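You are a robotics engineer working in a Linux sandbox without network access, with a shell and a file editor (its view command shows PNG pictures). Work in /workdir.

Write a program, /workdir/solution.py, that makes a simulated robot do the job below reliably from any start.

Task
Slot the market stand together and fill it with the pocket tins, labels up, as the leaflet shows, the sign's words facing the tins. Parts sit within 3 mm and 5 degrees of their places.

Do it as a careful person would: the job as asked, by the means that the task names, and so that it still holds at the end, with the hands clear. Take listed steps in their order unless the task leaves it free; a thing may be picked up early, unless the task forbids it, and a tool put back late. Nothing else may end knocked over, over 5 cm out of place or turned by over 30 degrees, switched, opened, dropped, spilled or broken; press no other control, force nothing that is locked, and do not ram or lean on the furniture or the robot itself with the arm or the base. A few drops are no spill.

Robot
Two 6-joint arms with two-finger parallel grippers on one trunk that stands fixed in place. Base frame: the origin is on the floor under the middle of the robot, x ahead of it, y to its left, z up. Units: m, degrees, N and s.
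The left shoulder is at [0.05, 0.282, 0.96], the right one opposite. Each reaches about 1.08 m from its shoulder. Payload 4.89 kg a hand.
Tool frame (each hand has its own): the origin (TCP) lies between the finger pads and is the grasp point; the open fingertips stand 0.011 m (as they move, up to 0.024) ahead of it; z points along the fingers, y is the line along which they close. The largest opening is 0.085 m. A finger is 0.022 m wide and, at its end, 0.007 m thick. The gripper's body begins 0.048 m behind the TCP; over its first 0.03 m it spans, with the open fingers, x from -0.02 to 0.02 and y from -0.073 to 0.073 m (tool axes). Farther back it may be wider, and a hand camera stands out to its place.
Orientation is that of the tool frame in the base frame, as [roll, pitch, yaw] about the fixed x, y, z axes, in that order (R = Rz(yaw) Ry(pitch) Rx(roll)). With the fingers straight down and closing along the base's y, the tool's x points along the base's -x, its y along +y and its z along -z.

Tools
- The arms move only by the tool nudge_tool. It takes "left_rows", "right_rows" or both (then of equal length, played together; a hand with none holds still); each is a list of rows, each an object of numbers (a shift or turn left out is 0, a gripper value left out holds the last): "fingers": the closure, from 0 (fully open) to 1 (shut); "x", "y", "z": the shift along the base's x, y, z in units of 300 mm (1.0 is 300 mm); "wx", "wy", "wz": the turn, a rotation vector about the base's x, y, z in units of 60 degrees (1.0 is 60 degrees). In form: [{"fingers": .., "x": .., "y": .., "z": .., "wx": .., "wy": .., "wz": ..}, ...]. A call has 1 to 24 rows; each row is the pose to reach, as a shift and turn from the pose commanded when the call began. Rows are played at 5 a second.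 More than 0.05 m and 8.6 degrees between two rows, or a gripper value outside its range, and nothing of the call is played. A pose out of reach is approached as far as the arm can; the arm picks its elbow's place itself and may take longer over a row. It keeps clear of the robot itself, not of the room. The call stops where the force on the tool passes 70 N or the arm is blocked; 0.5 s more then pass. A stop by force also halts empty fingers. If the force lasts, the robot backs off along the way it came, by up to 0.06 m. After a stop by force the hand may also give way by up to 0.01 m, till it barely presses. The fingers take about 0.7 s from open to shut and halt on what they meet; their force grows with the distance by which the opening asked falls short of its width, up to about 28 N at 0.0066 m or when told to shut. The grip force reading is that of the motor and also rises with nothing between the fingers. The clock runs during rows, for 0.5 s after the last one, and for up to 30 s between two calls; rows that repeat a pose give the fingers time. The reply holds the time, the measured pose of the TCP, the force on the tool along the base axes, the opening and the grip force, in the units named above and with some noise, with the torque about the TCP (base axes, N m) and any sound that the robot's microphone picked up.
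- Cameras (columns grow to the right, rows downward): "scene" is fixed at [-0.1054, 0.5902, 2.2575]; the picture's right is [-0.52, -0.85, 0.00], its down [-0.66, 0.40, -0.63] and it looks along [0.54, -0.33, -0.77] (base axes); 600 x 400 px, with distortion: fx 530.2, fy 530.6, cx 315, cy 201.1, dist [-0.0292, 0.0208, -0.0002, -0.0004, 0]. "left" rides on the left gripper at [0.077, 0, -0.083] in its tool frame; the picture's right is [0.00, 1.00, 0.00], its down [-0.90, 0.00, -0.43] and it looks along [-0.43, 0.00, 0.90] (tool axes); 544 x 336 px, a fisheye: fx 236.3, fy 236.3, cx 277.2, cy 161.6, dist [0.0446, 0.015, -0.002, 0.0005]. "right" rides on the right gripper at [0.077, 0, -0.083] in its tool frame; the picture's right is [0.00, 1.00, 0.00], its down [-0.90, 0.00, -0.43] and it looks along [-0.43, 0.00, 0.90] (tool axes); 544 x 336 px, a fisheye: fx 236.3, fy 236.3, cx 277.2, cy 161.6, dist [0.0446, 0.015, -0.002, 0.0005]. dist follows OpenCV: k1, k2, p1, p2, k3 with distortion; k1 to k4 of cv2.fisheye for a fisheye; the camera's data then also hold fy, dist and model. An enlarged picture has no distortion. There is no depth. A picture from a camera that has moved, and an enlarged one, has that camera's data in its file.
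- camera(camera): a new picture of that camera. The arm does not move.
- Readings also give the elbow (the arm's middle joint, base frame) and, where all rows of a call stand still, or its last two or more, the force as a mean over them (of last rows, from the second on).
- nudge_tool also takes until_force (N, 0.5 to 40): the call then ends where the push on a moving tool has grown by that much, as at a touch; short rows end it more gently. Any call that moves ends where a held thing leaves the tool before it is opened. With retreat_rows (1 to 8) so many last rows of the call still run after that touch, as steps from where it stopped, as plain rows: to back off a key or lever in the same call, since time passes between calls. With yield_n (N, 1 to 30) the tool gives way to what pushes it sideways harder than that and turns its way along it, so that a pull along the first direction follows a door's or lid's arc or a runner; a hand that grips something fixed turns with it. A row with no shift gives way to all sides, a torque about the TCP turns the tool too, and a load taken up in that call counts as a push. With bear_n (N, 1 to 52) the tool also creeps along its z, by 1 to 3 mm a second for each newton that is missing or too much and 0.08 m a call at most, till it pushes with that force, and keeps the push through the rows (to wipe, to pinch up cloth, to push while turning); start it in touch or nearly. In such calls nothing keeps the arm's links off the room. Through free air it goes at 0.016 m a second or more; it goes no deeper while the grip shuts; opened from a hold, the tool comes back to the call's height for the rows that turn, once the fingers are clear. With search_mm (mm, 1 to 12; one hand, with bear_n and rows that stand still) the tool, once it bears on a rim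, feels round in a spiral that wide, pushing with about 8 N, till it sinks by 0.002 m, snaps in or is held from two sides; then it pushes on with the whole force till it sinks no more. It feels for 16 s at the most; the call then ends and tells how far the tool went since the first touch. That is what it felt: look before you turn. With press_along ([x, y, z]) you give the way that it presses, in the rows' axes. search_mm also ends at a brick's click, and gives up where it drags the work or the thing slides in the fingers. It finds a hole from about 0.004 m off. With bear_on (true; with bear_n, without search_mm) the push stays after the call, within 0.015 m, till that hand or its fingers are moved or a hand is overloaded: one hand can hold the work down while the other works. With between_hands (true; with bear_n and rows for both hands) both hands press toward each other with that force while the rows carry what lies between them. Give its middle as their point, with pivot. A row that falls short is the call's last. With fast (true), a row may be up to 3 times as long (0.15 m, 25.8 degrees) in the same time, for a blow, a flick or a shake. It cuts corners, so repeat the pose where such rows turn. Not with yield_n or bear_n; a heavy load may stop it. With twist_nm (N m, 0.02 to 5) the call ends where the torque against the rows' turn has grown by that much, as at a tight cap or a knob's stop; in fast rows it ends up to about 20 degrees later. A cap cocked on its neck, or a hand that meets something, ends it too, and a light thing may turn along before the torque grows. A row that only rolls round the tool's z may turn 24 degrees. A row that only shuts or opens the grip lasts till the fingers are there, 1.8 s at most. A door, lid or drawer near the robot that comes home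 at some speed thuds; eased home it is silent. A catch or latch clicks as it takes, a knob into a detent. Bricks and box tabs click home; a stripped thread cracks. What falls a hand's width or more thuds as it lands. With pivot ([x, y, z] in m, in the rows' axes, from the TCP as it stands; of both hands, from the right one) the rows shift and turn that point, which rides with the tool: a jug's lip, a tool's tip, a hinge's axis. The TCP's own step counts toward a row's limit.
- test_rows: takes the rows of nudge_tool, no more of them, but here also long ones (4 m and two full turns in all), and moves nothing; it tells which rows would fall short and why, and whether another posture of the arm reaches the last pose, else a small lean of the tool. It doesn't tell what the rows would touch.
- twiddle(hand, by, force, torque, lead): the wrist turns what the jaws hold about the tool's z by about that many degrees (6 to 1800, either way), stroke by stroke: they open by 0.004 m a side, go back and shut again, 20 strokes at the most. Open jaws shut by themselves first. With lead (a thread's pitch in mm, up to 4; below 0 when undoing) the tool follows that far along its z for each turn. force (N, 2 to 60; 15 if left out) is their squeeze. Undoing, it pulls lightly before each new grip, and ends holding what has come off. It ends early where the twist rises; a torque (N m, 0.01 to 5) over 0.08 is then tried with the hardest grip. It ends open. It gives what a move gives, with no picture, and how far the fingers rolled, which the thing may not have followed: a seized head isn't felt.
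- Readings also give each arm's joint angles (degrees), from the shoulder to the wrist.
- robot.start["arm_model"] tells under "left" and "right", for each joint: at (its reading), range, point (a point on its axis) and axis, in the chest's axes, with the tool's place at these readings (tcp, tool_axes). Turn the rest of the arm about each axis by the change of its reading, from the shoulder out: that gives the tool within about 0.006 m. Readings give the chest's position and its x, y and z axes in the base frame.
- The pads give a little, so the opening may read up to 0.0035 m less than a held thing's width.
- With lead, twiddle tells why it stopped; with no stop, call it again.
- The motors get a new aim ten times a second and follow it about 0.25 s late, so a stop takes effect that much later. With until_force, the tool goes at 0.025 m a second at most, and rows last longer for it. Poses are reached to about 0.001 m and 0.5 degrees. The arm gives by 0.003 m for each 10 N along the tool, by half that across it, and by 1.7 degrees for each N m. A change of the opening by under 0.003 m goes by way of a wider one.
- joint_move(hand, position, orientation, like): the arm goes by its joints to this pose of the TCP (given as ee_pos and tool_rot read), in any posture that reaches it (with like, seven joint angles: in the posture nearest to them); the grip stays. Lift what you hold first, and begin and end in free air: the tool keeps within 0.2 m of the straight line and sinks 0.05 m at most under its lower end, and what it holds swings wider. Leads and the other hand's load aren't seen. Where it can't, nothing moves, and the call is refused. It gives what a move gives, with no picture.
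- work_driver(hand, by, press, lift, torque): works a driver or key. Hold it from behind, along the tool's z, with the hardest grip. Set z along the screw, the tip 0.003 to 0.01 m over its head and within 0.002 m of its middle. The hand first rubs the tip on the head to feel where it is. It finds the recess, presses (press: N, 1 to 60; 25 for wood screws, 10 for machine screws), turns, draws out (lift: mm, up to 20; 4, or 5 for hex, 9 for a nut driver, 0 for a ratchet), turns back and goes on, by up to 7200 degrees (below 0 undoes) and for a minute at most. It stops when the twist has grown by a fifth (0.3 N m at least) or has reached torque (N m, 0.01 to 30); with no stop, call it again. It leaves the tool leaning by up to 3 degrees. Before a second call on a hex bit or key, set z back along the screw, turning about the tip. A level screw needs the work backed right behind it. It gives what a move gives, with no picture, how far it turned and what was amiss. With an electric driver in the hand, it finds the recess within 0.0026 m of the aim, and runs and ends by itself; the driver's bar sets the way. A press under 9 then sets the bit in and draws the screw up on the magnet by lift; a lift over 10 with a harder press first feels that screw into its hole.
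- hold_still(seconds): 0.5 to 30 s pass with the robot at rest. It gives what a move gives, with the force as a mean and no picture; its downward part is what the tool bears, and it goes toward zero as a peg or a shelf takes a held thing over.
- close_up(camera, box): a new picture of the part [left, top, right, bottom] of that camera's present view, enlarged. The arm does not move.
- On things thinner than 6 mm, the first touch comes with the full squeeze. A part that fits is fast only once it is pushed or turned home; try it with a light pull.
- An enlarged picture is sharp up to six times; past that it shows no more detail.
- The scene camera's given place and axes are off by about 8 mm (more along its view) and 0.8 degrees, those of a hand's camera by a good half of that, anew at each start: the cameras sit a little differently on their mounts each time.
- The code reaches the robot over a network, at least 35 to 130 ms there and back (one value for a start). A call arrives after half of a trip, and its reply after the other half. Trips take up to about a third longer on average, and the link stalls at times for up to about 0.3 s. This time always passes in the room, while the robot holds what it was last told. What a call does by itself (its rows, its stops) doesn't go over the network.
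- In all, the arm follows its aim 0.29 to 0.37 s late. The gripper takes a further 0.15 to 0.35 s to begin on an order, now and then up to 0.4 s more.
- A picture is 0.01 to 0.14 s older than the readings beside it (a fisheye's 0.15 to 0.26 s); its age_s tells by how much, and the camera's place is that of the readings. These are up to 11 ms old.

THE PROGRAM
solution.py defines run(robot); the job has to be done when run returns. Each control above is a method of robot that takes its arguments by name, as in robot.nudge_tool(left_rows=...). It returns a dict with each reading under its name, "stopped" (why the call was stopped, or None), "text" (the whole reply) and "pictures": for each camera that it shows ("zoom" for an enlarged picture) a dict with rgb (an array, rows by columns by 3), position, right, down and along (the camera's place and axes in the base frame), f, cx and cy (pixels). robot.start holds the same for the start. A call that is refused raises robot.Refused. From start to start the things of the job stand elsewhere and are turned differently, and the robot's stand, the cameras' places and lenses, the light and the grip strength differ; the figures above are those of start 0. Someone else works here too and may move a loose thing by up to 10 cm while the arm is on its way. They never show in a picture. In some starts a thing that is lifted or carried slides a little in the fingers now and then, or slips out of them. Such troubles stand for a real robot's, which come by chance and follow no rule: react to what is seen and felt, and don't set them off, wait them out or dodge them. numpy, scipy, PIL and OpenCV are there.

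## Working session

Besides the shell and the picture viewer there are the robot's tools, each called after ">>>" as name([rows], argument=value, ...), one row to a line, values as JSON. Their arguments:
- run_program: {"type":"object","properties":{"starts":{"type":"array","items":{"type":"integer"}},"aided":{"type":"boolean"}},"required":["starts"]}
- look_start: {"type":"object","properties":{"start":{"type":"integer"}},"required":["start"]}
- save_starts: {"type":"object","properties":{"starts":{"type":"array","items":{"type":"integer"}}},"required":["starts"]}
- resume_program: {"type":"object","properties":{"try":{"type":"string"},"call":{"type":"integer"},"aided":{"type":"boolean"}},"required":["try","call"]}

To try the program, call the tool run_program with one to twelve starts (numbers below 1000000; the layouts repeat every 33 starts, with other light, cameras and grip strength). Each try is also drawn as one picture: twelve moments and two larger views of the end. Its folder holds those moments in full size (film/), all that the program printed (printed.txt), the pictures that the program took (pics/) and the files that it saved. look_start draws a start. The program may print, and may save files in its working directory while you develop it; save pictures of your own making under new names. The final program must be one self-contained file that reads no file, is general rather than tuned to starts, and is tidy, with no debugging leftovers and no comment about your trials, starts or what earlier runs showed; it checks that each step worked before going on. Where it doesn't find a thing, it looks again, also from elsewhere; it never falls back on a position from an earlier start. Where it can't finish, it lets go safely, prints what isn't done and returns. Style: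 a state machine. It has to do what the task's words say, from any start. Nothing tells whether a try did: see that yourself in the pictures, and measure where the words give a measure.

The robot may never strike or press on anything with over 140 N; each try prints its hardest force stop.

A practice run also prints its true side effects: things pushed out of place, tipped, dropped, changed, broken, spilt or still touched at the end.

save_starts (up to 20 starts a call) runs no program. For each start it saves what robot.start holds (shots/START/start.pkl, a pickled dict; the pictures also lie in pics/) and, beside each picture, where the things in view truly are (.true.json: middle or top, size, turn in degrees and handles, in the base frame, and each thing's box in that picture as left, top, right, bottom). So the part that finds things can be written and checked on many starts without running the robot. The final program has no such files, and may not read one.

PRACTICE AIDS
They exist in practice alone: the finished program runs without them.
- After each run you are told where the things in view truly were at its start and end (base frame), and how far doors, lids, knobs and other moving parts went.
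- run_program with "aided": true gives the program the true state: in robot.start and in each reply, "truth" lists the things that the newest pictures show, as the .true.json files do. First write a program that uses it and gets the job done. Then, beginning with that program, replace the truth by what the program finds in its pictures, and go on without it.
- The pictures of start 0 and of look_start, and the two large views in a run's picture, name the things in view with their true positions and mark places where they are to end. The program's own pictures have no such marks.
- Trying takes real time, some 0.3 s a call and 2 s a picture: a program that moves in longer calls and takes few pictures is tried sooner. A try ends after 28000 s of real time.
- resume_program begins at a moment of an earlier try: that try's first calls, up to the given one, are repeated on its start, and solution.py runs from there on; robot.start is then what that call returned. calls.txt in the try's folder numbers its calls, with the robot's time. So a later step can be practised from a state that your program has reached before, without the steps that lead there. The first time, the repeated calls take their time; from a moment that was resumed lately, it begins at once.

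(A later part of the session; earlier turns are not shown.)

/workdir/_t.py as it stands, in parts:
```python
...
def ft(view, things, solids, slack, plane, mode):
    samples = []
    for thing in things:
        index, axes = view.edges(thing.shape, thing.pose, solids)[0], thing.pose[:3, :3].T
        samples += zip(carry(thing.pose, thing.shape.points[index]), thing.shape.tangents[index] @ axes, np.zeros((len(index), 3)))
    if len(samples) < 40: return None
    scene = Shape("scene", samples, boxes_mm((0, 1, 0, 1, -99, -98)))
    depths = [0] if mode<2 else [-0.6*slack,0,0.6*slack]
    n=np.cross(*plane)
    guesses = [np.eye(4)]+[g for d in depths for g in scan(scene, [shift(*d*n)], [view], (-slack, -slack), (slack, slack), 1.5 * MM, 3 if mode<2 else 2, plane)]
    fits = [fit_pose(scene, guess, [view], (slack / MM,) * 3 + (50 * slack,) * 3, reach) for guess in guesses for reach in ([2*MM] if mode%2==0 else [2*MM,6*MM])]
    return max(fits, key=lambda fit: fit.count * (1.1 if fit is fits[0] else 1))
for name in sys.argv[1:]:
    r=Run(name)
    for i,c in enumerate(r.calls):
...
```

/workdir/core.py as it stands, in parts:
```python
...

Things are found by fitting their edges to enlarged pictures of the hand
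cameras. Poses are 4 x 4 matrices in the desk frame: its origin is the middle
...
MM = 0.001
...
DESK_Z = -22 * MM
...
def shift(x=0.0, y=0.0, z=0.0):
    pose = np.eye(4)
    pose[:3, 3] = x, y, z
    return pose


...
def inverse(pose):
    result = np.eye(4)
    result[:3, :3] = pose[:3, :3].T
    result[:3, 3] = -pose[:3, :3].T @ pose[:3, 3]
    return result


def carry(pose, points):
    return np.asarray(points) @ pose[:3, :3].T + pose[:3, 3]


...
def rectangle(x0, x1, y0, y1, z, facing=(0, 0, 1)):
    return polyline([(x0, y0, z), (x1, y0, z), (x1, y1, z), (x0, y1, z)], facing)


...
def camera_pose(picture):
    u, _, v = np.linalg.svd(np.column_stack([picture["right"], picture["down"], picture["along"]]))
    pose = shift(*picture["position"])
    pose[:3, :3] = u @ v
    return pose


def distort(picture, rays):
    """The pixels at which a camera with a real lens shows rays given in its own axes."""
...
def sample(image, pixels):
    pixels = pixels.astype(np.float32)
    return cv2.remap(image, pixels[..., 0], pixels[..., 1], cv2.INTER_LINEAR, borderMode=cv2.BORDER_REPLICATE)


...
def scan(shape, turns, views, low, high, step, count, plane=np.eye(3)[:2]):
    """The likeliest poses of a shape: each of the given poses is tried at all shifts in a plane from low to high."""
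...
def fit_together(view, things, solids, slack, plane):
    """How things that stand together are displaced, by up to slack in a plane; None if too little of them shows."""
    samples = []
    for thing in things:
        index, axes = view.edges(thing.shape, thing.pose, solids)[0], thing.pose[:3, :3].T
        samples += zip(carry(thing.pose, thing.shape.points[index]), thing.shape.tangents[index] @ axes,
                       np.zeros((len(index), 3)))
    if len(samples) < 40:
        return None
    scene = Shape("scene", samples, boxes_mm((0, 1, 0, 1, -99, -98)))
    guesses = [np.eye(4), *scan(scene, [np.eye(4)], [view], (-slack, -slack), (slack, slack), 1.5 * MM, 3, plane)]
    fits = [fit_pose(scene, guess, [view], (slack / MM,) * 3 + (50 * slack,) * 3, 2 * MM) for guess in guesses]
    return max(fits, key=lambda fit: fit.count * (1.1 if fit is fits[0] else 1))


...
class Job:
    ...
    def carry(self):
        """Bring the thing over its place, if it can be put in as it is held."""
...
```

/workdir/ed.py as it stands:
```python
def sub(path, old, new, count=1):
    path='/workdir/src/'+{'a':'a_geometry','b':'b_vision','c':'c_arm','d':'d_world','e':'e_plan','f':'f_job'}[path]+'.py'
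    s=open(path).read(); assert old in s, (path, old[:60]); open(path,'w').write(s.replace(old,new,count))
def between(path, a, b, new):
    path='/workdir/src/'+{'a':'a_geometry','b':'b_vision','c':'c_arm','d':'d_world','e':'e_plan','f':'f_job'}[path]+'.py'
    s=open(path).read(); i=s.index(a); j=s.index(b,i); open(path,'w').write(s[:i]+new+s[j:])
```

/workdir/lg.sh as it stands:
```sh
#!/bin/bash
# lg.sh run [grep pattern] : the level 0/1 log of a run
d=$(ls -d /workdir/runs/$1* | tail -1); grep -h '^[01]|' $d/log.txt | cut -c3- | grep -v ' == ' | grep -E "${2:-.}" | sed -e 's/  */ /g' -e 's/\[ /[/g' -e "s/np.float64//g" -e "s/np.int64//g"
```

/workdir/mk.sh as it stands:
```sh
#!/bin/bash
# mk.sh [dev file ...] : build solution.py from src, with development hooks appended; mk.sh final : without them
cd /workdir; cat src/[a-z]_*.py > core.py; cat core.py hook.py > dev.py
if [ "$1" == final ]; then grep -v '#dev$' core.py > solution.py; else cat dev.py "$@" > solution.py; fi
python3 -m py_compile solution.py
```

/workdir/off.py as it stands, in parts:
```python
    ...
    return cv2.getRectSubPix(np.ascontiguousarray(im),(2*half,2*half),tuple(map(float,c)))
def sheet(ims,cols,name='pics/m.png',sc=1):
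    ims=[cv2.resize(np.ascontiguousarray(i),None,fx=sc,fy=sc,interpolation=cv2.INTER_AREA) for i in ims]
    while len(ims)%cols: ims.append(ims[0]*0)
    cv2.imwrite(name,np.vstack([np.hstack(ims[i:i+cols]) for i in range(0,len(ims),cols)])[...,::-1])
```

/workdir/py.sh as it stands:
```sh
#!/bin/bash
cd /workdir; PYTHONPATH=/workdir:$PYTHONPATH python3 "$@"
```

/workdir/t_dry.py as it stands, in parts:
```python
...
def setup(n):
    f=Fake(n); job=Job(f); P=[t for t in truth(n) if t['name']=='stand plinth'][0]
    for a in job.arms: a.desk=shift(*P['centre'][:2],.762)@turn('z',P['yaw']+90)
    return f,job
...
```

```bash
cd /workdir && cat > _e.py <<'EOF'
from ed import *
sub('b', '''    guesses = [np.eye(4), *scan(scene, [np.eye(4)], [view], (-slack, -slack), (slack, slack), 1.5 * MM, 3, plane)]
''', '''    guesses = [np.eye(4)]
    for depth in (0, -0.6 * slack, 0.6 * slack) if slack > 0.01 else (0,):
        layer = shift(*depth * np.cross(*plane))
        guesses += scan(scene, [layer], [view], (-slack, -slack), (slack, slack), 1.5 * MM, 3, plane)
''')
EOF
python3 _e.py && ./mk.sh && awk 'length > 120 {print NR": "length": "$0}' <(grep -v '#dev$' core.py)
```

```text
(no output)
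```

>>> run_program(starts=[328,347,368,377,380,393,401,410,363,364,365,366])

```text
start 328: the program ran to its end; ended at 675 s after 328 calls; force stops 0; side effects: none; picture: runs/035_start328/film.png
truly, at the start (base frame, m): stand plinth middle [0.838, 0.002, 0.751], turned -90.0 degrees; stepped side middle [0.837, -0.368, 0.825], turned -90.0 degrees; stepped side middle [0.837, -0.42, 0.825], turned -90.0 degrees; tin shelf middle [0.808, 0.405, 0.762], turned 8.0 degrees; calendula pocket tin middle [0.833, -0.25, 0.758], turned -90.0 degrees; calendula pocket tin middle [0.645, -0.184, 0.749], turned -110.0 degrees; calendula pocket tin middle [0.913, -0.19, 0.758], turned -16.0 degrees; tin shelf middle [0.818, 0.328, 0.762], turned 8.0 degrees; comfrey pocket tin middle [0.649, -0.27, 0.749], turned -113.0 degrees; comfrey pocket tin middle [0.833, -0.31, 0.758], turned 47.0 degrees; comfrey pocket tin middle [0.913, -0.25, 0.758], turned 84.0 degrees; tin shelf middle [0.828, 0.25, 0.762], turned 8.0 degrees; lavender pocket tin middle [0.753, -0.196, 0.758], turned 95.0 degrees; lavender pocket tin middle [0.765, -0.307, 0.758], turned 72.0 degrees; lavender pocket tin middle [0.691, -0.338, 0.756], turned -160.0 degrees; green sign middle [0.837, 0.181, 0.78], turned 8.0 degrees
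truly, at the end (base frame, m): stand plinth middle [0.838, 0.002, 0.751], turned -90.0 degrees; stepped side middle [0.845, 0.1, 0.824], turned -90.0 degrees; stepped side middle [0.844, -0.096, 0.824], turned -90.0 degrees; tin shelf middle [0.774, 0.002, 0.787], turned -90.0 degrees; calendula pocket tin middle [0.774, 0.002, 0.797], turned -105.0 degrees; calendula pocket tin middle [0.774, 0.061, 0.797], turned -108.0 degrees; calendula pocket tin middle [0.773, -0.058, 0.797], turned -31.0 degrees; tin shelf middle [0.832, 0.002, 0.817], turned -90.0 degrees; comfrey pocket tin middle [0.832, 0.062, 0.827], turned -99.0 degrees; comfrey pocket tin middle [0.833, 0.002, 0.827], turned 61.0 degrees; comfrey pocket tin middle [0.832, -0.058, 0.827], turned 98.0 degrees; tin shelf middle [0.889, 0.003, 0.847], turned -90.0 degrees; lavender pocket tin middle [0.889, -0.058, 0.857], turned 80.0 degrees; lavender pocket tin middle [0.889, 0.002, 0.857], turned 86.0 degrees; lavender pocket tin middle [0.89, 0.063, 0.857], turned -147.0 degrees; green sign middle [0.932, 0.001, 0.899], turned -90.0 degrees
The stand is assembled and filled.
328 675s cpu 89 s

start 347: the program ran to its end; ended at 662 s after 312 calls; force stops 0; side effects: none; picture: runs/035_start347/film.png
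truly, at the start (base frame, m): stand plinth middle [0.665, -0.52, 0.751], turned -135.0 degrees; stepped side middle [0.402, -0.781, 0.825], turned -135.0 degrees; stepped side middle [0.366, -0.818, 0.825], turned -135.0 degrees; tin shelf middle [0.928, -0.21, 0.762], turned -42.0 degrees; calendula pocket tin middle [0.483, -0.695, 0.758], turned -135.0 degrees; calendula pocket tin middle [0.293, -0.625, 0.749], turned 165.0 degrees; calendula pocket tin middle [0.465, -0.576, 0.758], turned 30.0 degrees; tin shelf middle [0.876, -0.268, 0.762], turned -42.0 degrees; comfrey pocket tin middle [0.487, -0.441, 0.749], turned -72.0 degrees; comfrey pocket tin middle [0.356, -0.564, 0.749], turned 101.0 degrees; comfrey pocket tin middle [0.383, -0.686, 0.758], turned -61.0 degrees; tin shelf middle [0.824, -0.326, 0.762], turned -42.0 degrees; lavender pocket tin middle [0.525, -0.653, 0.758], turned 65.0 degrees; lavender pocket tin middle [0.594, -0.363, 0.749], turned -122.0 degrees; lavender pocket tin middle [0.497, -0.794, 0.758], turned 139.0 degrees; green sign middle [0.778, -0.379, 0.78], turned -42.0 degrees
truly, at the end (base frame, m): stand plinth middle [0.665, -0.52, 0.751], turned -135.0 degrees; stepped side middle [0.739, -0.456, 0.824], turned -135.0 degrees; stepped side middle [0.6, -0.595, 0.824], turned -135.0 degrees; tin shelf middle [0.619, -0.475, 0.787], turned 45.0 degrees; calendula pocket tin middle [0.661, -0.433, 0.797], turned -150.0 degrees; calendula pocket tin middle [0.575, -0.518, 0.797], turned -15.0 degrees; calendula pocket tin middle [0.618, -0.474, 0.797], turned 29.0 degrees; tin shelf middle [0.661, -0.516, 0.817], turned 45.0 degrees; comfrey pocket tin middle [0.704, -0.473, 0.827], turned -87.0 degrees; comfrey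 pocket tin middle [0.619, -0.559, 0.827], turned -94.0 degrees; comfrey pocket tin middle [0.661, -0.516, 0.827], turned -31.0 degrees; tin shelf middle [0.701, -0.557, 0.847], turned 45.0 degrees; lavender pocket tin middle [0.659, -0.599, 0.857], turned 35.0 degrees; lavender pocket tin middle [0.701, -0.557, 0.857], turned -138.0 degrees; lavender pocket tin middle [0.744, -0.515, 0.857], turned 169.0 degrees; green sign middle [0.732, -0.586, 0.899], turned -135.0 degrees
The stand is assembled and filled.
312 662s cpu 85 s

start 368: the program ran to its end; ended at 676 s after 345 calls; force stops 0; side effects: none; picture: runs/035_start368/film.png
truly, at the start (base frame, m): stand plinth middle [0.662, 0.523, 0.751], turned -45.0 degrees; stepped side middle [0.923, 0.261, 0.825], turned -45.0 degrees; stepped side middle [0.96, 0.224, 0.825], turned -45.0 degrees; tin shelf middle [0.369, 0.785, 0.762], turned 44.0 degrees; calendula pocket tin middle [0.837, 0.342, 0.758], turned -45.0 degrees; calendula pocket tin middle [0.822, 0.243, 0.758], turned -8.0 degrees; calendula pocket tin middle [0.601, 0.335, 0.749], turned 86.0 degrees; tin shelf middle [0.423, 0.729, 0.762], turned 44.0 degrees; comfrey pocket tin middle [0.704, 0.216, 0.749], turned 100.0 degrees; comfrey pocket tin middle [0.795, 0.167, 0.754], turned 131.0 degrees; comfrey pocket tin middle [0.682, 0.294, 0.756], turned 161.0 degrees; tin shelf middle [0.478, 0.673, 0.762], turned 44.0 degrees; lavender pocket tin middle [0.794, 0.384, 0.758], turned 155.0 degrees; lavender pocket tin middle [0.78, 0.285, 0.758], turned -168.0 degrees; lavender pocket tin middle [0.936, 0.356, 0.758], turned -131.0 degrees; green sign middle [0.527, 0.623, 0.78], turned 44.0 degrees
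truly, at the end (base frame, m): stand plinth middle [0.662, 0.523, 0.751], turned -45.0 degrees; stepped side middle [0.598, 0.598, 0.824], turned -45.0 degrees; stepped side middle [0.736, 0.459, 0.824], turned -45.0 degrees; tin shelf middle [0.618, 0.478, 0.787], turned -45.0 degrees; calendula pocket tin middle [0.617, 0.478, 0.797], turned -30.0 degrees; calendula pocket tin middle [0.659, 0.435, 0.797], turned 22.0 degrees; calendula pocket tin middle [0.575, 0.521, 0.797], turned 116.0 degrees; tin shelf middle [0.658, 0.519, 0.817], turned -45.0 degrees; comfrey pocket tin middle [0.616, 0.562, 0.827], turned 130.0 degrees; comfrey pocket tin middle [0.7, 0.477, 0.827], turned 161.0 degrees; comfrey pocket tin middle [0.658, 0.518, 0.827], turned 176.0 degrees; tin shelf middle [0.699, 0.56, 0.847], turned -45.0 degrees; lavender pocket tin middle [0.699, 0.56, 0.857], turned -175.0 degrees; lavender pocket tin middle [0.656, 0.603, 0.857], turned -108.0 degrees; lavender pocket tin middle [0.743, 0.517, 0.857], turned -116.0 degrees; green sign middle [0.73, 0.59, 0.899], turned -45.0 degrees
The stand is assembled and filled.
345 676s cpu 75 s

start 377: the program ran to its end; ended at 698 s after 346 calls; force stops 0; side effects: none; picture: runs/035_start377/film.png
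truly, at the start (base frame, m): stand plinth middle [0.629, -0.556, 0.751], turned -135.0 degrees; stepped side middle [0.364, -0.824, 0.825], turned -135.0 degrees; stepped side middle [0.327, -0.861, 0.825], turned -135.0 degrees; tin shelf middle [0.894, -0.271, 0.762], turned -44.0 degrees; calendula pocket tin middle [0.445, -0.738, 0.758], turned -135.0 degrees; calendula pocket tin middle [0.279, -0.691, 0.754], turned 10.0 degrees; calendula pocket tin middle [0.474, -0.688, 0.758], turned -55.0 degrees; tin shelf middle [0.841, -0.328, 0.762], turned -44.0 degrees; comfrey pocket tin middle [0.31, -0.61, 0.749], turned -151.0 degrees; comfrey pocket tin middle [0.384, -0.538, 0.749], turned 170.0 degrees; comfrey pocket tin middle [0.501, -0.794, 0.758], turned 39.0 degrees; tin shelf middle [0.787, -0.384, 0.762], turned -44.0 degrees; lavender pocket tin middle [0.445, -0.613, 0.758], turned 177.0 degrees; lavender pocket tin middle [0.379, -0.649, 0.758], turned 131.0 degrees; lavender pocket tin middle [0.459, -0.837, 0.758], turned 139.0 degrees; green sign middle [0.738, -0.435, 0.78], turned -44.0 degrees
truly, at the end (base frame, m): stand plinth middle [0.629, -0.556, 0.751], turned -135.0 degrees; stepped side middle [0.704, -0.492, 0.824], turned -135.0 degrees; stepped side middle [0.565, -0.63, 0.824], turned -135.0 degrees; tin shelf middle [0.584, -0.51, 0.787], turned 45.0 degrees; calendula pocket tin middle [0.627, -0.468, 0.797], turned -76.0 degrees; calendula pocket tin middle [0.541, -0.553, 0.797], turned -156.0 degrees; calendula pocket tin middle [0.583, -0.509, 0.797], turned -40.0 degrees; tin shelf middle [0.625, -0.552, 0.817], turned 45.0 degrees; comfrey pocket tin middle [0.582, -0.595, 0.827], turned 14.0 degrees; comfrey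 pocket tin middle [0.624, -0.552, 0.827], turned -56.0 degrees; comfrey pocket tin middle [0.668, -0.511, 0.827], turned 81.0 degrees; tin shelf middle [0.666, -0.593, 0.847], turned 45.0 degrees; lavender pocket tin middle [0.665, -0.593, 0.857], turned 162.0 degrees; lavender pocket tin middle [0.623, -0.635, 0.857], turned 176.0 degrees; lavender pocket tin middle [0.708, -0.552, 0.857], turned 169.0 degrees; green sign middle [0.697, -0.622, 0.899], turned -135.0 degrees
The stand is assembled and filled.
346 698s cpu 78 s

start 380: the program ran to its end; ended at 627 s after 292 calls; force stops 0; side effects: none; picture: runs/035_start380/film.png
truly, at the start (base frame, m): stand plinth middle [0.665, -0.52, 0.751], turned -135.0 degrees; stepped side middle [0.402, -0.781, 0.825], turned -135.0 degrees; stepped side middle [0.366, -0.818, 0.825], turned -135.0 degrees; tin shelf middle [0.928, -0.21, 0.762], turned -42.0 degrees; calendula pocket tin middle [0.483, -0.695, 0.758], turned -135.0 degrees; calendula pocket tin middle [0.293, -0.625, 0.749], turned 165.0 degrees; calendula pocket tin middle [0.465, -0.576, 0.758], turned 30.0 degrees; tin shelf middle [0.876, -0.268, 0.762], turned -42.0 degrees; comfrey pocket tin middle [0.487, -0.441, 0.749], turned -72.0 degrees; comfrey pocket tin middle [0.356, -0.564, 0.749], turned 101.0 degrees; comfrey pocket tin middle [0.383, -0.686, 0.758], turned -61.0 degrees; tin shelf middle [0.824, -0.326, 0.762], turned -42.0 degrees; lavender pocket tin middle [0.525, -0.653, 0.758], turned 65.0 degrees; lavender pocket tin middle [0.594, -0.363, 0.749], turned -122.0 degrees; lavender pocket tin middle [0.497, -0.794, 0.758], turned 139.0 degrees; green sign middle [0.778, -0.379, 0.78], turned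 -42.0 degrees
truly, at the end (base frame, m): stand plinth middle [0.665, -0.52, 0.751], turned -135.0 degrees; stepped side middle [0.739, -0.457, 0.824], turned -135.0 degrees; stepped side middle [0.601, -0.595, 0.824], turned -135.0 degrees; tin shelf middle [0.62, -0.476, 0.787], turned 45.0 degrees; calendula pocket tin middle [0.661, -0.433, 0.797], turned -150.0 degrees; calendula pocket tin middle [0.577, -0.518, 0.797], turned -15.0 degrees; calendula pocket tin middle [0.619, -0.476, 0.797], turned 30.0 degrees; tin shelf middle [0.661, -0.517, 0.817], turned 45.0 degrees; comfrey pocket tin middle [0.66, -0.517, 0.827], turned -87.0 degrees; comfrey pocket tin middle [0.618, -0.56, 0.827], turned -95.0 degrees; comfrey pocket tin middle [0.702, -0.475, 0.827], turned -32.0 degrees; tin shelf middle [0.702, -0.558, 0.847], turned 45.0 degrees; lavender pocket tin middle [0.658, -0.6, 0.857], turned 50.0 degrees; lavender pocket tin middle [0.7, -0.559, 0.857], turned -137.0 degrees; lavender pocket tin middle [0.743, -0.516, 0.857], turned 169.0 degrees; green sign middle [0.732, -0.587, 0.899], turned -135.0 degrees
The stand is assembled and filled.
292 627s cpu 70 s

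start 393: the program ran to its end; ended at 638 s after 314 calls; force stops 0; side effects: none; picture: runs/035_start393/film.png
truly, at the start (base frame, m): stand plinth middle [0.665, -0.52, 0.751], turned -135.0 degrees; stepped side middle [0.402, -0.781, 0.825], turned -135.0 degrees; stepped side middle [0.366, -0.818, 0.825], turned -135.0 degrees; tin shelf middle [0.936, -0.224, 0.762], turned -46.0 degrees; calendula pocket tin middle [0.483, -0.695, 0.758], turned -135.0 degrees; calendula pocket tin middle [0.374, -0.684, 0.758], turned -165.0 degrees; calendula pocket tin middle [0.582, -0.709, 0.758], turned -61.0 degrees; tin shelf middle [0.88, -0.278, 0.762], turned -46.0 degrees; comfrey pocket tin middle [0.469, -0.596, 0.758], turned -35.0 degrees; comfrey pocket tin middle [0.384, -0.535, 0.749], turned -157.0 degrees; comfrey pocket tin middle [0.54, -0.752, 0.758], turned 39.0 degrees; tin shelf middle [0.824, -0.332, 0.762], turned -46.0 degrees; lavender pocket tin middle [0.481, -0.469, 0.749], turned -30.0 degrees; lavender pocket tin middle [0.426, -0.639, 0.758], turned 102.0 degrees; lavender pocket tin middle [0.497, -0.794, 0.758], turned 139.0 degrees; green sign middle [0.773, -0.381, 0.78], turned -46.0 degrees
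truly, at the end (base frame, m): stand plinth middle [0.665, -0.52, 0.751], turned -135.0 degrees; stepped side middle [0.739, -0.456, 0.824], turned -135.0 degrees; stepped side middle [0.601, -0.595, 0.824], turned -135.0 degrees; tin shelf middle [0.62, -0.476, 0.787], turned 45.0 degrees; calendula pocket tin middle [0.662, -0.435, 0.797], turned -120.0 degrees; calendula pocket tin middle [0.578, -0.518, 0.797], turned -104.0 degrees; calendula pocket tin middle [0.619, -0.477, 0.797], turned -76.0 degrees; tin shelf middle [0.661, -0.517, 0.817], turned 45.0 degrees; comfrey pocket tin middle [0.618, -0.559, 0.827], turned -50.0 degrees; comfrey pocket tin middle [0.66, -0.517, 0.827], turned -23.0 degrees; comfrey pocket tin middle [0.702, -0.474, 0.827], turned 24.0 degrees; tin shelf middle [0.702, -0.557, 0.847], turned 45.0 degrees; lavender pocket tin middle [0.66, -0.599, 0.857], turned -74.0 degrees; lavender pocket tin middle [0.744, -0.515, 0.857], turned 117.0 degrees; lavender pocket tin middle [0.701, -0.556, 0.857], turned 169.0 degrees; green sign middle [0.732, -0.586, 0.899], turned -135.0 degrees
The stand is assembled and filled.
314 638s cpu 74 s

start 401: the program ran to its end; ended at 637 s after 300 calls; force stops 0; side effects: none; picture: runs/035_start401/film.png
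truly, at the start (base frame, m): stand plinth middle [0.662, 0.523, 0.751], turned -45.0 degrees; stepped side middle [0.923, 0.261, 0.825], turned -45.0 degrees; stepped side middle [0.96, 0.224, 0.825], turned -45.0 degrees; tin shelf middle [0.369, 0.785, 0.762], turned 44.0 degrees; calendula pocket tin middle [0.837, 0.342, 0.758], turned -45.0 degrees; calendula pocket tin middle [0.822, 0.243, 0.758], turned -8.0 degrees; calendula pocket tin middle [0.601, 0.335, 0.749], turned 86.0 degrees; tin shelf middle [0.423, 0.729, 0.762], turned 44.0 degrees; comfrey pocket tin middle [0.704, 0.216, 0.749], turned 100.0 degrees; comfrey pocket tin middle [0.795, 0.167, 0.754], turned 131.0 degrees; comfrey pocket tin middle [0.682, 0.294, 0.756], turned 161.0 degrees; tin shelf middle [0.478, 0.673, 0.762], turned 44.0 degrees; lavender pocket tin middle [0.794, 0.384, 0.758], turned 155.0 degrees; lavender pocket tin middle [0.78, 0.285, 0.758], turned -168.0 degrees; lavender pocket tin middle [0.936, 0.356, 0.758], turned -131.0 degrees; green sign middle [0.527, 0.623, 0.78], turned 44.0 degrees
truly, at the end (base frame, m): stand plinth middle [0.662, 0.523, 0.751], turned -45.0 degrees; stepped side middle [0.597, 0.597, 0.824], turned -45.0 degrees; stepped side middle [0.736, 0.459, 0.824], turned -45.0 degrees; tin shelf middle [0.616, 0.478, 0.787], turned -45.0 degrees; calendula pocket tin middle [0.659, 0.436, 0.797], turned -30.0 degrees; calendula pocket tin middle [0.617, 0.478, 0.797], turned 22.0 degrees; calendula pocket tin middle [0.573, 0.52, 0.797], turned 116.0 degrees; tin shelf middle [0.658, 0.518, 0.817], turned -45.0 degrees; comfrey pocket tin middle [0.615, 0.562, 0.827], turned 130.0 degrees; comfrey pocket tin middle [0.701, 0.477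, 0.827], turned 160.0 degrees; comfrey pocket tin middle [0.656, 0.518, 0.827], turned -173.0 degrees; tin shelf middle [0.698, 0.56, 0.847], turned -45.0 degrees; lavender pocket tin middle [0.698, 0.56, 0.857], turned -160.0 degrees; lavender pocket tin middle [0.656, 0.601, 0.857], turned -108.0 degrees; lavender pocket tin middle [0.741, 0.517, 0.857], turned -116.0 degrees; green sign middle [0.729, 0.589, 0.899], turned -45.0 degrees
The stand is assembled and filled.
300 637s cpu 85 s

start 410: the program ran to its end; ended at 740 s after 328 calls; force stops 0; side effects: none; picture: runs/035_start410/film.png
truly, at the start (base frame, m): stand plinth middle [0.629, -0.556, 0.751], turned -135.0 degrees; stepped side middle [0.364, -0.824, 0.825], turned -135.0 degrees; stepped side middle [0.327, -0.861, 0.825], turned -135.0 degrees; tin shelf middle [0.894, -0.271, 0.762], turned -44.0 degrees; calendula pocket tin middle [0.445, -0.738, 0.758], turned -135.0 degrees; calendula pocket tin middle [0.279, -0.691, 0.754], turned 10.0 degrees; calendula pocket tin middle [0.474, -0.688, 0.758], turned -55.0 degrees; tin shelf middle [0.841, -0.328, 0.762], turned -44.0 degrees; comfrey pocket tin middle [0.31, -0.61, 0.749], turned -151.0 degrees; comfrey pocket tin middle [0.384, -0.538, 0.749], turned 170.0 degrees; comfrey pocket tin middle [0.501, -0.794, 0.758], turned 39.0 degrees; tin shelf middle [0.787, -0.384, 0.762], turned -44.0 degrees; lavender pocket tin middle [0.445, -0.613, 0.758], turned 177.0 degrees; lavender pocket tin middle [0.379, -0.649, 0.758], turned 131.0 degrees; lavender pocket tin middle [0.459, -0.837, 0.758], turned 139.0 degrees; green sign middle [0.738, -0.435, 0.78], turned -44.0 degrees
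truly, at the end (base frame, m): stand plinth middle [0.629, -0.556, 0.751], turned -135.0 degrees; stepped side middle [0.704, -0.492, 0.824], turned -135.0 degrees; stepped side middle [0.565, -0.631, 0.824], turned -135.0 degrees; tin shelf middle [0.584, -0.511, 0.787], turned 45.0 degrees; calendula pocket tin middle [0.626, -0.468, 0.797], turned -75.0 degrees; calendula pocket tin middle [0.541, -0.553, 0.797], turned -158.0 degrees; calendula pocket tin middle [0.584, -0.51, 0.797], turned -40.0 degrees; tin shelf middle [0.626, -0.552, 0.817], turned 45.0 degrees; comfrey pocket tin middle [0.626, -0.552, 0.827], turned 8.0 degrees; comfrey pocket tin middle [0.668, -0.509, 0.827], turned -59.0 degrees; comfrey pocket tin middle [0.584, -0.594, 0.827], turned 28.0 degrees; tin shelf middle [0.667, -0.593, 0.847], turned 45.0 degrees; lavender pocket tin middle [0.666, -0.593, 0.857], turned 162.0 degrees; lavender pocket tin middle [0.624, -0.635, 0.857], turned 177.0 degrees; lavender pocket tin middle [0.709, -0.551, 0.857], turned 169.0 degrees; green sign middle [0.697, -0.622, 0.899], turned -135.0 degrees
The stand is assembled and filled.
328 740s cpu 91 s

start 363: the program ran to its end; ended at 724 s after 338 calls; force stops 0; side effects: none; picture: runs/035_start363/film.png
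truly, at the start (base frame, m): stand plinth middle [0.838, 0.002, 0.751], turned -90.0 degrees; stepped side middle [0.837, -0.368, 0.825], turned -90.0 degrees; stepped side middle [0.837, -0.42, 0.825], turned -90.0 degrees; tin shelf middle [0.831, 0.391, 0.762], turned -2.0 degrees; calendula pocket tin middle [0.659, -0.327, 0.749], turned 8.0 degrees; calendula pocket tin middle [0.65, -0.254, 0.749], turned -79.0 degrees; calendula pocket tin middle [0.913, -0.19, 0.758], turned -16.0 degrees; tin shelf middle [0.827, 0.313, 0.762], turned -2.0 degrees; comfrey pocket tin middle [0.729, -0.168, 0.758], turned 1.0 degrees; comfrey pocket tin middle [0.808, -0.184, 0.758], turned 25.0 degrees; comfrey pocket tin middle [0.913, -0.25, 0.758], turned 84.0 degrees; tin shelf middle [0.824, 0.235, 0.762], turned -2.0 degrees; lavender pocket tin middle [0.661, 0.027, 0.749], turned -20.0 degrees; lavender pocket tin middle [0.759, -0.297, 0.758], turned 113.0 degrees; lavender pocket tin middle [0.913, -0.31, 0.758], turned -176.0 degrees; green sign middle [0.821, 0.165, 0.78], turned -2.0 degrees
truly, at the end (base frame, m): stand plinth middle [0.838, 0.002, 0.751], turned -90.0 degrees; stepped side middle [0.846, 0.1, 0.824], turned -90.0 degrees; stepped side middle [0.845, -0.096, 0.824], turned -90.0 degrees; tin shelf middle [0.775, 0.002, 0.787], turned -90.0 degrees; calendula pocket tin middle [0.774, 0.001, 0.797], turned 23.0 degrees; calendula pocket tin middle [0.775, 0.063, 0.797], turned -64.0 degrees; calendula pocket tin middle [0.775, -0.058, 0.797], turned -31.0 degrees; tin shelf middle [0.833, 0.001, 0.817], turned -90.0 degrees; comfrey pocket tin middle [0.833, 0.062, 0.827], turned 1.0 degrees; comfrey pocket tin middle [0.833, 0.001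, 0.827], turned 25.0 degrees; comfrey pocket tin middle [0.834, -0.058, 0.827], turned 54.0 degrees; tin shelf middle [0.891, 0.001, 0.847], turned -90.0 degrees; lavender pocket tin middle [0.892, 0.062, 0.857], turned 10.0 degrees; lavender pocket tin middle [0.89, 0.002, 0.857], turned 128.0 degrees; lavender pocket tin middle [0.89, -0.059, 0.857], turned -176.0 degrees; green sign middle [0.933, 0.001, 0.899], turned -90.0 degrees
The stand is assembled and filled.
338 724s cpu 103 s

start 364: the program ran to its end; ended at 936 s after 473 calls; force stops 0; side effects: none; picture: runs/035_start364/film.png
truly, at the start (base frame, m): stand plinth middle [0.838, 0.002, 0.751], turned -90.0 degrees; stepped side middle [0.837, -0.368, 0.825], turned -90.0 degrees; stepped side middle [0.837, -0.42, 0.825], turned -90.0 degrees; tin shelf middle [0.815, 0.405, 0.762], turned 5.0 degrees; calendula pocket tin middle [1.01, -0.337, 0.749], turned 90.0 degrees; calendula pocket tin middle [0.753, -0.31, 0.758], turned -53.0 degrees; calendula pocket tin middle [0.913, -0.19, 0.758], turned -16.0 degrees; tin shelf middle [0.822, 0.327, 0.762], turned 5.0 degrees; comfrey pocket tin middle [0.683, -0.383, 0.754], turned 65.0 degrees; comfrey pocket tin middle [0.665, -0.313, 0.749], turned 136.0 degrees; comfrey pocket tin middle [0.685, -0.195, 0.755], turned 91.0 degrees; tin shelf middle [0.829, 0.249, 0.762], turned 5.0 degrees; lavender pocket tin middle [0.833, -0.19, 0.758], turned 110.0 degrees; lavender pocket tin middle [0.753, -0.25, 0.758], turned 147.0 degrees; lavender pocket tin middle [0.913, -0.31, 0.758], turned -176.0 degrees; green sign middle [0.835, 0.18, 0.78], turned 5.0 degrees
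truly, at the end (base frame, m): stand plinth middle [0.838, 0.002, 0.751], turned -90.0 degrees; stepped side middle [0.844, 0.1, 0.824], turned -90.0 degrees; stepped side middle [0.845, -0.096, 0.824], turned -90.0 degrees; tin shelf middle [0.773, 0.002, 0.787], turned -90.0 degrees; calendula pocket tin middle [1.054, -0.25, 0.749], turned 91.0 degrees; calendula pocket tin middle [0.774, 0.063, 0.797], turned -68.0 degrees; calendula pocket tin middle [0.772, 0.003, 0.797], turned -33.0 degrees; tin shelf middle [0.832, 0.001, 0.817], turned -90.0 degrees; comfrey pocket tin middle [0.683, -0.383, 0.754], turned 65.0 degrees; comfrey pocket tin middle [0.665, -0.313, 0.749], turned 136.0 degrees; comfrey pocket tin middle [0.685, -0.195, 0.755], turned 91.0 degrees; tin shelf middle [0.889, 0.001, 0.847], turned -90.0 degrees; lavender pocket tin middle [0.833, -0.19, 0.758], turned 110.0 degrees; lavender pocket tin middle [0.753, -0.25, 0.758], turned 147.0 degrees; lavender pocket tin middle [0.913, -0.31, 0.758], turned -176.0 degrees; green sign middle [0.835, 0.18, 0.78], turned 5.0 degrees
Not done: calendula tin 3, comfrey tin 1, comfrey tin 2, comfrey tin 3, lavender tin 1, lavender tin 2, lavender tin 3, sign
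473 936s cpu 158 s

start 365: the program ran to its end; ended at 707 s after 327 calls; force stops 0; side effects: none; picture: runs/035_start365/film.png
truly, at the start (base frame, m): stand plinth middle [0.838, 0.002, 0.751], turned -90.0 degrees; stepped side middle [0.84, -0.37, 0.825], turned -90.0 degrees; stepped side middle [0.84, -0.422, 0.825], turned -90.0 degrees; tin shelf middle [0.817, 0.409, 0.762], turned 0.0 degrees; calendula pocket tin middle [0.653, -0.406, 0.749], turned -76.0 degrees; calendula pocket tin middle [0.743, -0.269, 0.758], turned 45.0 degrees; calendula pocket tin middle [0.917, -0.192, 0.758], turned -16.0 degrees; tin shelf middle [0.817, 0.331, 0.762], turned 0.0 degrees; comfrey pocket tin middle [0.644, -0.082, 0.749], turned -146.0 degrees; comfrey pocket tin middle [0.836, -0.312, 0.758], turned 47.0 degrees; comfrey pocket tin middle [0.917, -0.252, 0.758], turned 84.0 degrees; tin shelf middle [0.817, 0.253, 0.762], turned 0.0 degrees; lavender pocket tin middle [0.832, -0.221, 0.758], turned 23.0 degrees; lavender pocket tin middle [0.666, 0.0, 0.749], turned 140.0 degrees; lavender pocket tin middle [0.647, -0.256, 0.749], turned 146.0 degrees; green sign middle [0.817, 0.183, 0.78], turned 0.0 degrees
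truly, at the end (base frame, m): stand plinth middle [0.838, 0.002, 0.751], turned -90.0 degrees; stepped side middle [0.846, 0.1, 0.824], turned -90.0 degrees; stepped side middle [0.846, -0.096, 0.824], turned -90.0 degrees; tin shelf middle [0.774, 0.001, 0.787], turned -90.0 degrees; calendula pocket tin middle [0.774, 0.0, 0.797], turned -46.0 degrees; calendula pocket tin middle [0.774, 0.061, 0.797], turned 60.0 degrees; calendula pocket tin middle [0.774, -0.059, 0.797], turned -1.0 degrees; tin shelf middle [0.833, 0.002, 0.817], turned -90.0 degrees; comfrey pocket tin middle [0.833, 0.062, 0.827], turned -146.0 degrees; comfrey pocket tin middle [0.833, 0.002, 0.827], turned 62.0 degrees; comfrey pocket tin middle [0.832, -0.058, 0.827], turned 99.0 degrees; tin shelf middle [0.891, 0.002, 0.847], turned -90.0 degrees; lavender pocket tin middle [0.891, -0.058, 0.857], turned 8.0 degrees; lavender pocket tin middle [0.891, 0.062, 0.857], turned 170.0 degrees; lavender pocket tin middle [0.891, 0.001, 0.857], turned 161.0 degrees; green sign middle [0.933, 0.001, 0.899], turned -90.0 degrees
The stand is assembled and filled.
327 706s cpu 86 s

start 366: the program ran to its end; ended at 679 s after 312 calls; force stops 0; side effects: none; picture: runs/035_start366/film.png
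truly, at the start (base frame, m): stand plinth middle [0.838, 0.002, 0.751], turned -90.0 degrees; stepped side middle [0.837, -0.357, 0.825], turned -90.0 degrees; stepped side middle [0.837, -0.409, 0.825], turned -90.0 degrees; tin shelf middle [0.807, 0.401, 0.762], turned 8.0 degrees; calendula pocket tin middle [0.767, -0.298, 0.758], turned 128.0 degrees; calendula pocket tin middle [0.658, -0.23, 0.749], turned -57.0 degrees; calendula pocket tin middle [0.913, -0.179, 0.758], turned -16.0 degrees; tin shelf middle [0.817, 0.324, 0.762], turned 8.0 degrees; comfrey pocket tin middle [0.67, 0.004, 0.749], turned -175.0 degrees; comfrey pocket tin middle [0.681, -0.124, 0.749], turned 177.0 degrees; comfrey pocket tin middle [0.913, -0.239, 0.758], turned 84.0 degrees; tin shelf middle [0.827, 0.246, 0.762], turned 8.0 degrees; lavender pocket tin middle [0.765, -0.208, 0.758], turned -112.0 degrees; lavender pocket tin middle [0.657, -0.342, 0.749], turned 27.0 degrees; lavender pocket tin middle [0.913, -0.299, 0.758], turned -176.0 degrees; green sign middle [0.836, 0.177, 0.78], turned 8.0 degrees
truly, at the end (base frame, m): stand plinth middle [0.838, 0.002, 0.751], turned -90.0 degrees; stepped side middle [0.845, -0.096, 0.824], turned -90.0 degrees; stepped side middle [0.845, 0.1, 0.824], turned -90.0 degrees; tin shelf middle [0.774, 0.001, 0.787], turned -90.0 degrees; calendula pocket tin middle [0.773, 0.0, 0.797], turned 143.0 degrees; calendula pocket tin middle [0.773, 0.06, 0.797], turned -57.0 degrees; calendula pocket tin middle [0.773, -0.059, 0.797], turned -46.0 degrees; tin shelf middle [0.832, 0.002, 0.817], turned -90.0 degrees; comfrey pocket tin middle [0.832, 0.002, 0.827], turned -175.0 degrees; comfrey pocket tin middle [0.832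, 0.062, 0.827], turned 177.0 degrees; comfrey pocket tin middle [0.832, -0.057, 0.827], turned 69.0 degrees; tin shelf middle [0.89, 0.002, 0.847], turned -90.0 degrees; lavender pocket tin middle [0.89, 0.002, 0.857], turned -96.0 degrees; lavender pocket tin middle [0.889, 0.062, 0.857], turned 41.0 degrees; lavender pocket tin middle [0.89, -0.058, 0.857], turned 170.0 degrees; green sign middle [0.932, 0.001, 0.899], turned -90.0 degrees
The stand is assembled and filled.
312 679s cpu 85 s
```

```bash
cd /workdir && python3 sm.py 035 | cut -c1-200 | head -60; ./lg.sh 035_start364 | cut -c1-200 | awk '$1>=160' | tail -30
```

```text
035_start328 pecks 111141111111111 {'SEARCH': 1, 'CHOOSE': 18, 'ALIGN': 16} 328 675s cpu 89 s
035_start347 pecks 111111111111111 {'SEARCH': 1, 'CHOOSE': 18} 312 662s cpu 85 s
035_start363 pecks 0111111111111111 {'CHOOSE': 17, 'ALIGN': 16} 338 724s cpu 103 s
     44 104s in hand [ 2.5 -0.7 -29.5] [-0. 0.1 0.1] [85. 78.] 354 pad right -0.7
035_start364 pecks 01111111 {'SEARCH': 10, 'CHOOSE': 18, 'ALIGN': 8, 'REVIEW': 0} 473 936s cpu 158 s
     45 105s in hand [ 2.5 -0.2 -23.1] [-0.4 -5.2 -0.2] [86. 84.] 390 pad right -0.2
     163 355s in hand [ 0.2 0.1 -2.7] [-0. -0.7 0. ] [76.] 41 pad right 0.3
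     202 496s calendula tin 3 cost inf False
     232 553s calendula tin 3 cost inf False
     262 600s calendula tin 3 cost inf False
     292 647s calendula tin 3 cost inf False
     322 696s calendula tin 3 cost inf False
     352 743s calendula tin 3 cost inf False
     382 790s calendula tin 3 cost inf False
     412 839s calendula tin 3 cost inf False
     442 886s calendula tin 3 cost inf False
035_start365 pecks 111111111111111 {'SEARCH': 1, 'RECOVER': 1, 'CHOOSE': 18} 327 706s cpu 86 s
     233 494s HALTED stopped in row 7 (left hand): the held thing left the tool; the commanded pose is now the measured one
035_start366 pecks 111111111111111 {'SEARCH': 1, 'CHOOSE': 18} 312 679s cpu 85 s
035_start368 pecks 131111111111111 {'CHOOSE': 17} 345 676s cpu 75 s
035_start377 pecks 311111111111111 {'SEARCH': 1, 'CHOOSE': 18} 346 698s cpu 78 s
035_start380 pecks 111111111111111 {'CHOOSE': 17} 292 627s cpu 70 s
035_start393 pecks 111111111111111 {'CHOOSE': 17} 314 638s cpu 74 s
035_start401 pecks 111111111111111 {'CHOOSE': 17} 300 637s cpu 85 s
     95 218s in hand [-0. 0. -3.3] [-0. 0.3 0.1] [96.] 142 pad left 0.4
     191 408s in hand [-0.6 -0.1 -4. ] [-0.1 0.9 -0. ] [93.] 51 pad left 0.4
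035_start410 pecks 110111111110111111 {'SEARCH': 1, 'RECOVER': 1, 'CHOOSE': 18, 'ALIGN': 18} 328 740s cpu 91 s
     62 150s in hand [ 0.3 0.1 -26.3] [-0.1 -0.1 0.2] [86. 85.] 341 pad right 0.0
     67 166s in hand [ 2. -0.7 -40.4] [-0.1 -4. -0. ] [93. 90.] 392 pad right -0.6
     205 469s HALTED stopped in row 12 (right hand): the held thing left the tool; the commanded pose is now the measured one
160 348s closed 39.5 40.4 [-0.4 -0. 0. ]
161 350s lifted 39.5 [-0.6 -0.5 -0.6]
161 350s carry calendula tin 2 0.0 [0. 0. 0.] [0. 0. 30.]
163 355s stand ('[-0.5 -0. 0.4] [0.1 -0.4 -0.1]', '0.79', (375))
163 355s support [-0.1 -0.4 0. ] [0. 0. -0.1] [95.] 162
163 355s in hand [0.2 0.1 -2.7] [-0. -0.7 0. ] [76.] 41 pad right 0.3
166 363s peck [0.1 1.9 3.3] [-0. -0.2 0. ] [0.1 -0.1 0.8]
169 367s verify [-0.4 1.8 -0.3] [-0.1 -0.1 30. ] [85.] 41
169 367s calendula tin 3 cost 4.0 ('right', '[174.4 -340.2 -21.5] [-2.4 -3.9 0.1]', '[-2.8 -0.7 31.4] [-180. 15. -165.]')
171 372s inspect ('[174.8 -338.7 -23.2] [-0.7 0. -0. ]', (1.0), (56))
173 376s approach [174.8 -338.6 -23.2] [-0.7 0.1 -0. ] [100. 0.] 56 [-3.4 -1.9 31.8] [180. 20. -150.]
202 496s found fallen tin [161.7 -67.6 -4.4] [45.6 0.6 80.6] 0.81 30
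202 496s calendula tin 3 cost inf False
232 553s calendula tin 3 cost inf False
262 600s calendula tin 3 cost inf False
292 647s calendula tin 3 cost inf False
322 696s calendula tin 3 cost inf False
352 743s calendula tin 3 cost inf False
382 790s calendula tin 3 cost inf False
412 839s calendula tin 3 cost inf False
442 886s calendula tin 3 cost inf False
473 936s cpu 158 s
```

View /workdir/runs/035_start364/film.png

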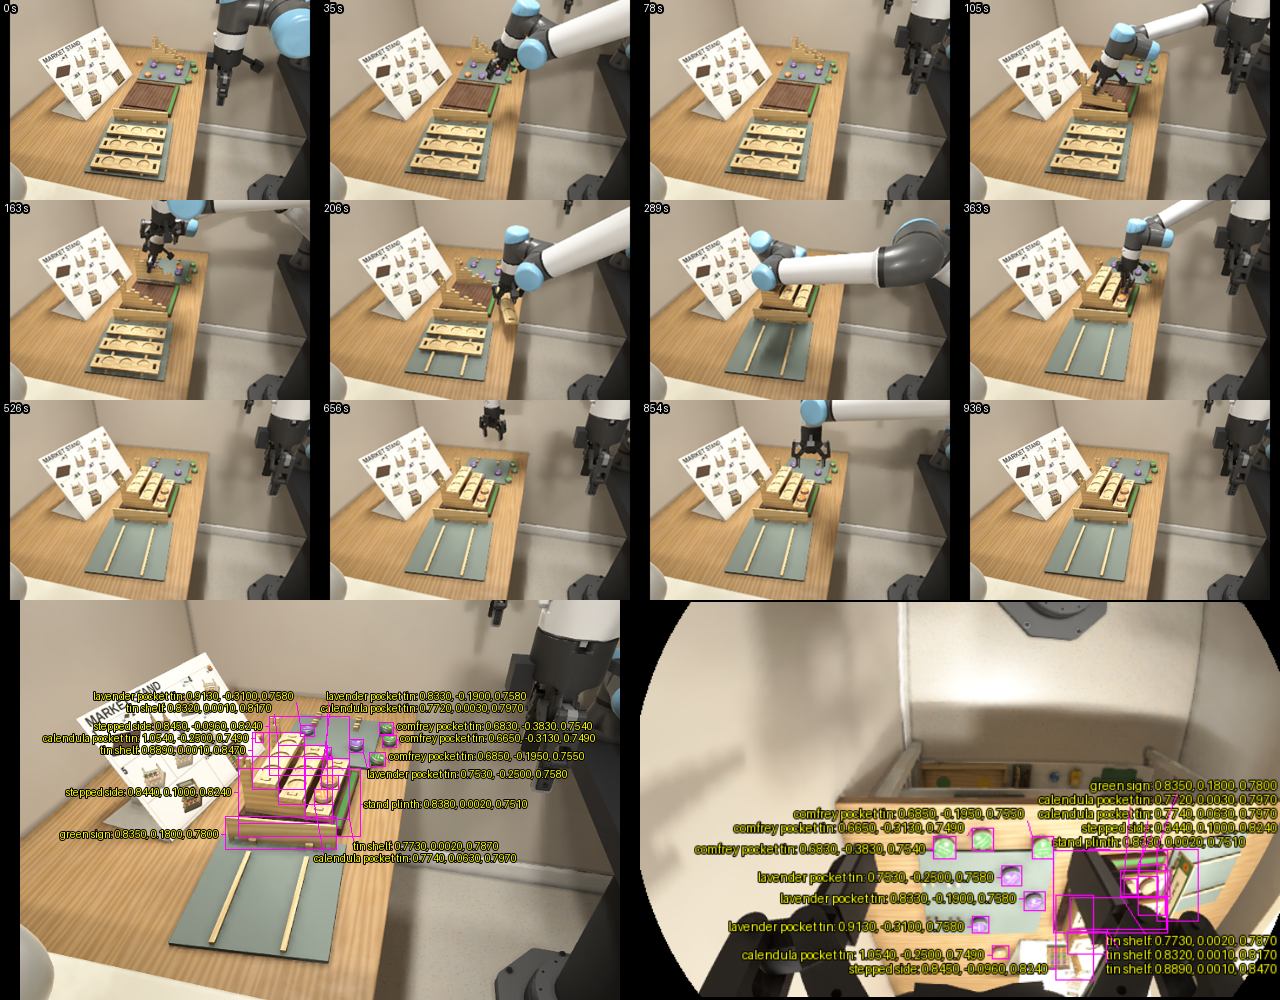

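```bash
cd /workdir && ls shots | sort -n | tr '\n' ' '; sed -n 1,30p t_dry.py; cat > _t.py <<'EOF'
from t_dry import *
from PIL import Image
ims=[]
for n in range(33):
    f,job=setup(n); P=job.arms[0].desk
    pic=f.start['pictures']['scene']
    xs,ys=np.arange(0.6,-0.05,-0.003),np.arange(0.45,-0.45,-0.003)
    pl=np.stack([*np.meshgrid(xs,ys,indexing='ij'),np.full((len(xs),len(ys)),DESK_Z)],-1)
    px=distort(pic,carry(inverse(camera_pose(pic))@P,pl))
    im=sample(np.asarray(pic['rgb']),px).copy()
    def at(x,y): return int((0.45-y)/0.003),int((0.6-x)/0.003)
    cv2.rectangle(im,at(.195,-.3),at(.56,.25),(255,0,0),1); cv2.rectangle(im,at(-.118,-.118),at(.118,.118),(0,0,255),1)
    cv2.putText(im,str(n),(3,15),0,0.5,(255,255,0),2)
    ims.append(im)
ims+= [ims[0]*0]*3
cv2.imwrite('pics/m.png',np.vstack([np.hstack(ims[i:i+6]) for i in range(0,36,6)])[...,::-1])
EOF
./py.sh _t.py
```

```text
0 1 2 3 4 5 6 7 8 9 10 11 12 13 14 15 16 17 18 19 20 21 22 23 24 25 26 27 28 29 30 31 32 33 34 35 36 37 38 39 # dry run of the motion planning with a robot that just goes where it is told
from dev import *
import dev,sys
from bev import truth
class Fake:
    offline=True; Refused=RuntimeError
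    def __init__(s,n):
        s.start=pickle.load(open(f'shots/{n}/start.pkl','rb')); s.r=dict(s.start); s.rows=0
    def nudge_tool(s,**k):
        for h in('left','right'):
            rows=k.get(h+'_rows')
            if rows:
                prev=np.zeros(6)
                for r in rows:
                    v=np.array([r[a] for a in('x','y','z','wx','wy','wz')]); assert np.linalg.norm((v-prev)[:3])*.3<.05; prev=v
                T=placed(turn('xyz',s.r[h+'_tool_rot']),s.r[h+'_ee_pos']); T=placed(twist(np.r_[0,0,0,np.radians(v[3:]*60)])@T,T[:3,3]+v[:3]*.3)
                s.r=dict(s.r); s.r[h+'_ee_pos']=T[:3,3]; s.r[h+'_tool_rot']=Rotation.from_matrix(T[:3,:3]).as_euler('xyz',degrees=True); s.rows+=len(rows)
                if 'fingers' in r: s.r[h+'_grip_width']=.085*(1-r['fingers'])
        return s.r
def setup(n):
    f=Fake(n); job=Job(f); P=[t for t in truth(n) if t['name']=='stand plinth'][0]
    for a in job.arms: a.desk=shift(*P['centre'][:2],.762)@turn('z',P['yaw']+90)
    return f,job
if __name__=='__main__':
    Arm.look=lambda s,p:True
    for n in (0,5,8,14):
        f,job=setup(n); t=time.time()
        for arm in job.nearest_arms(np.zeros(3)):
            d=np.linalg.norm(arm.desk[:2,3]-arm.base[:2]); print(n,arm.name,'%.3f'%d)
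            if d>1.03: continue
```

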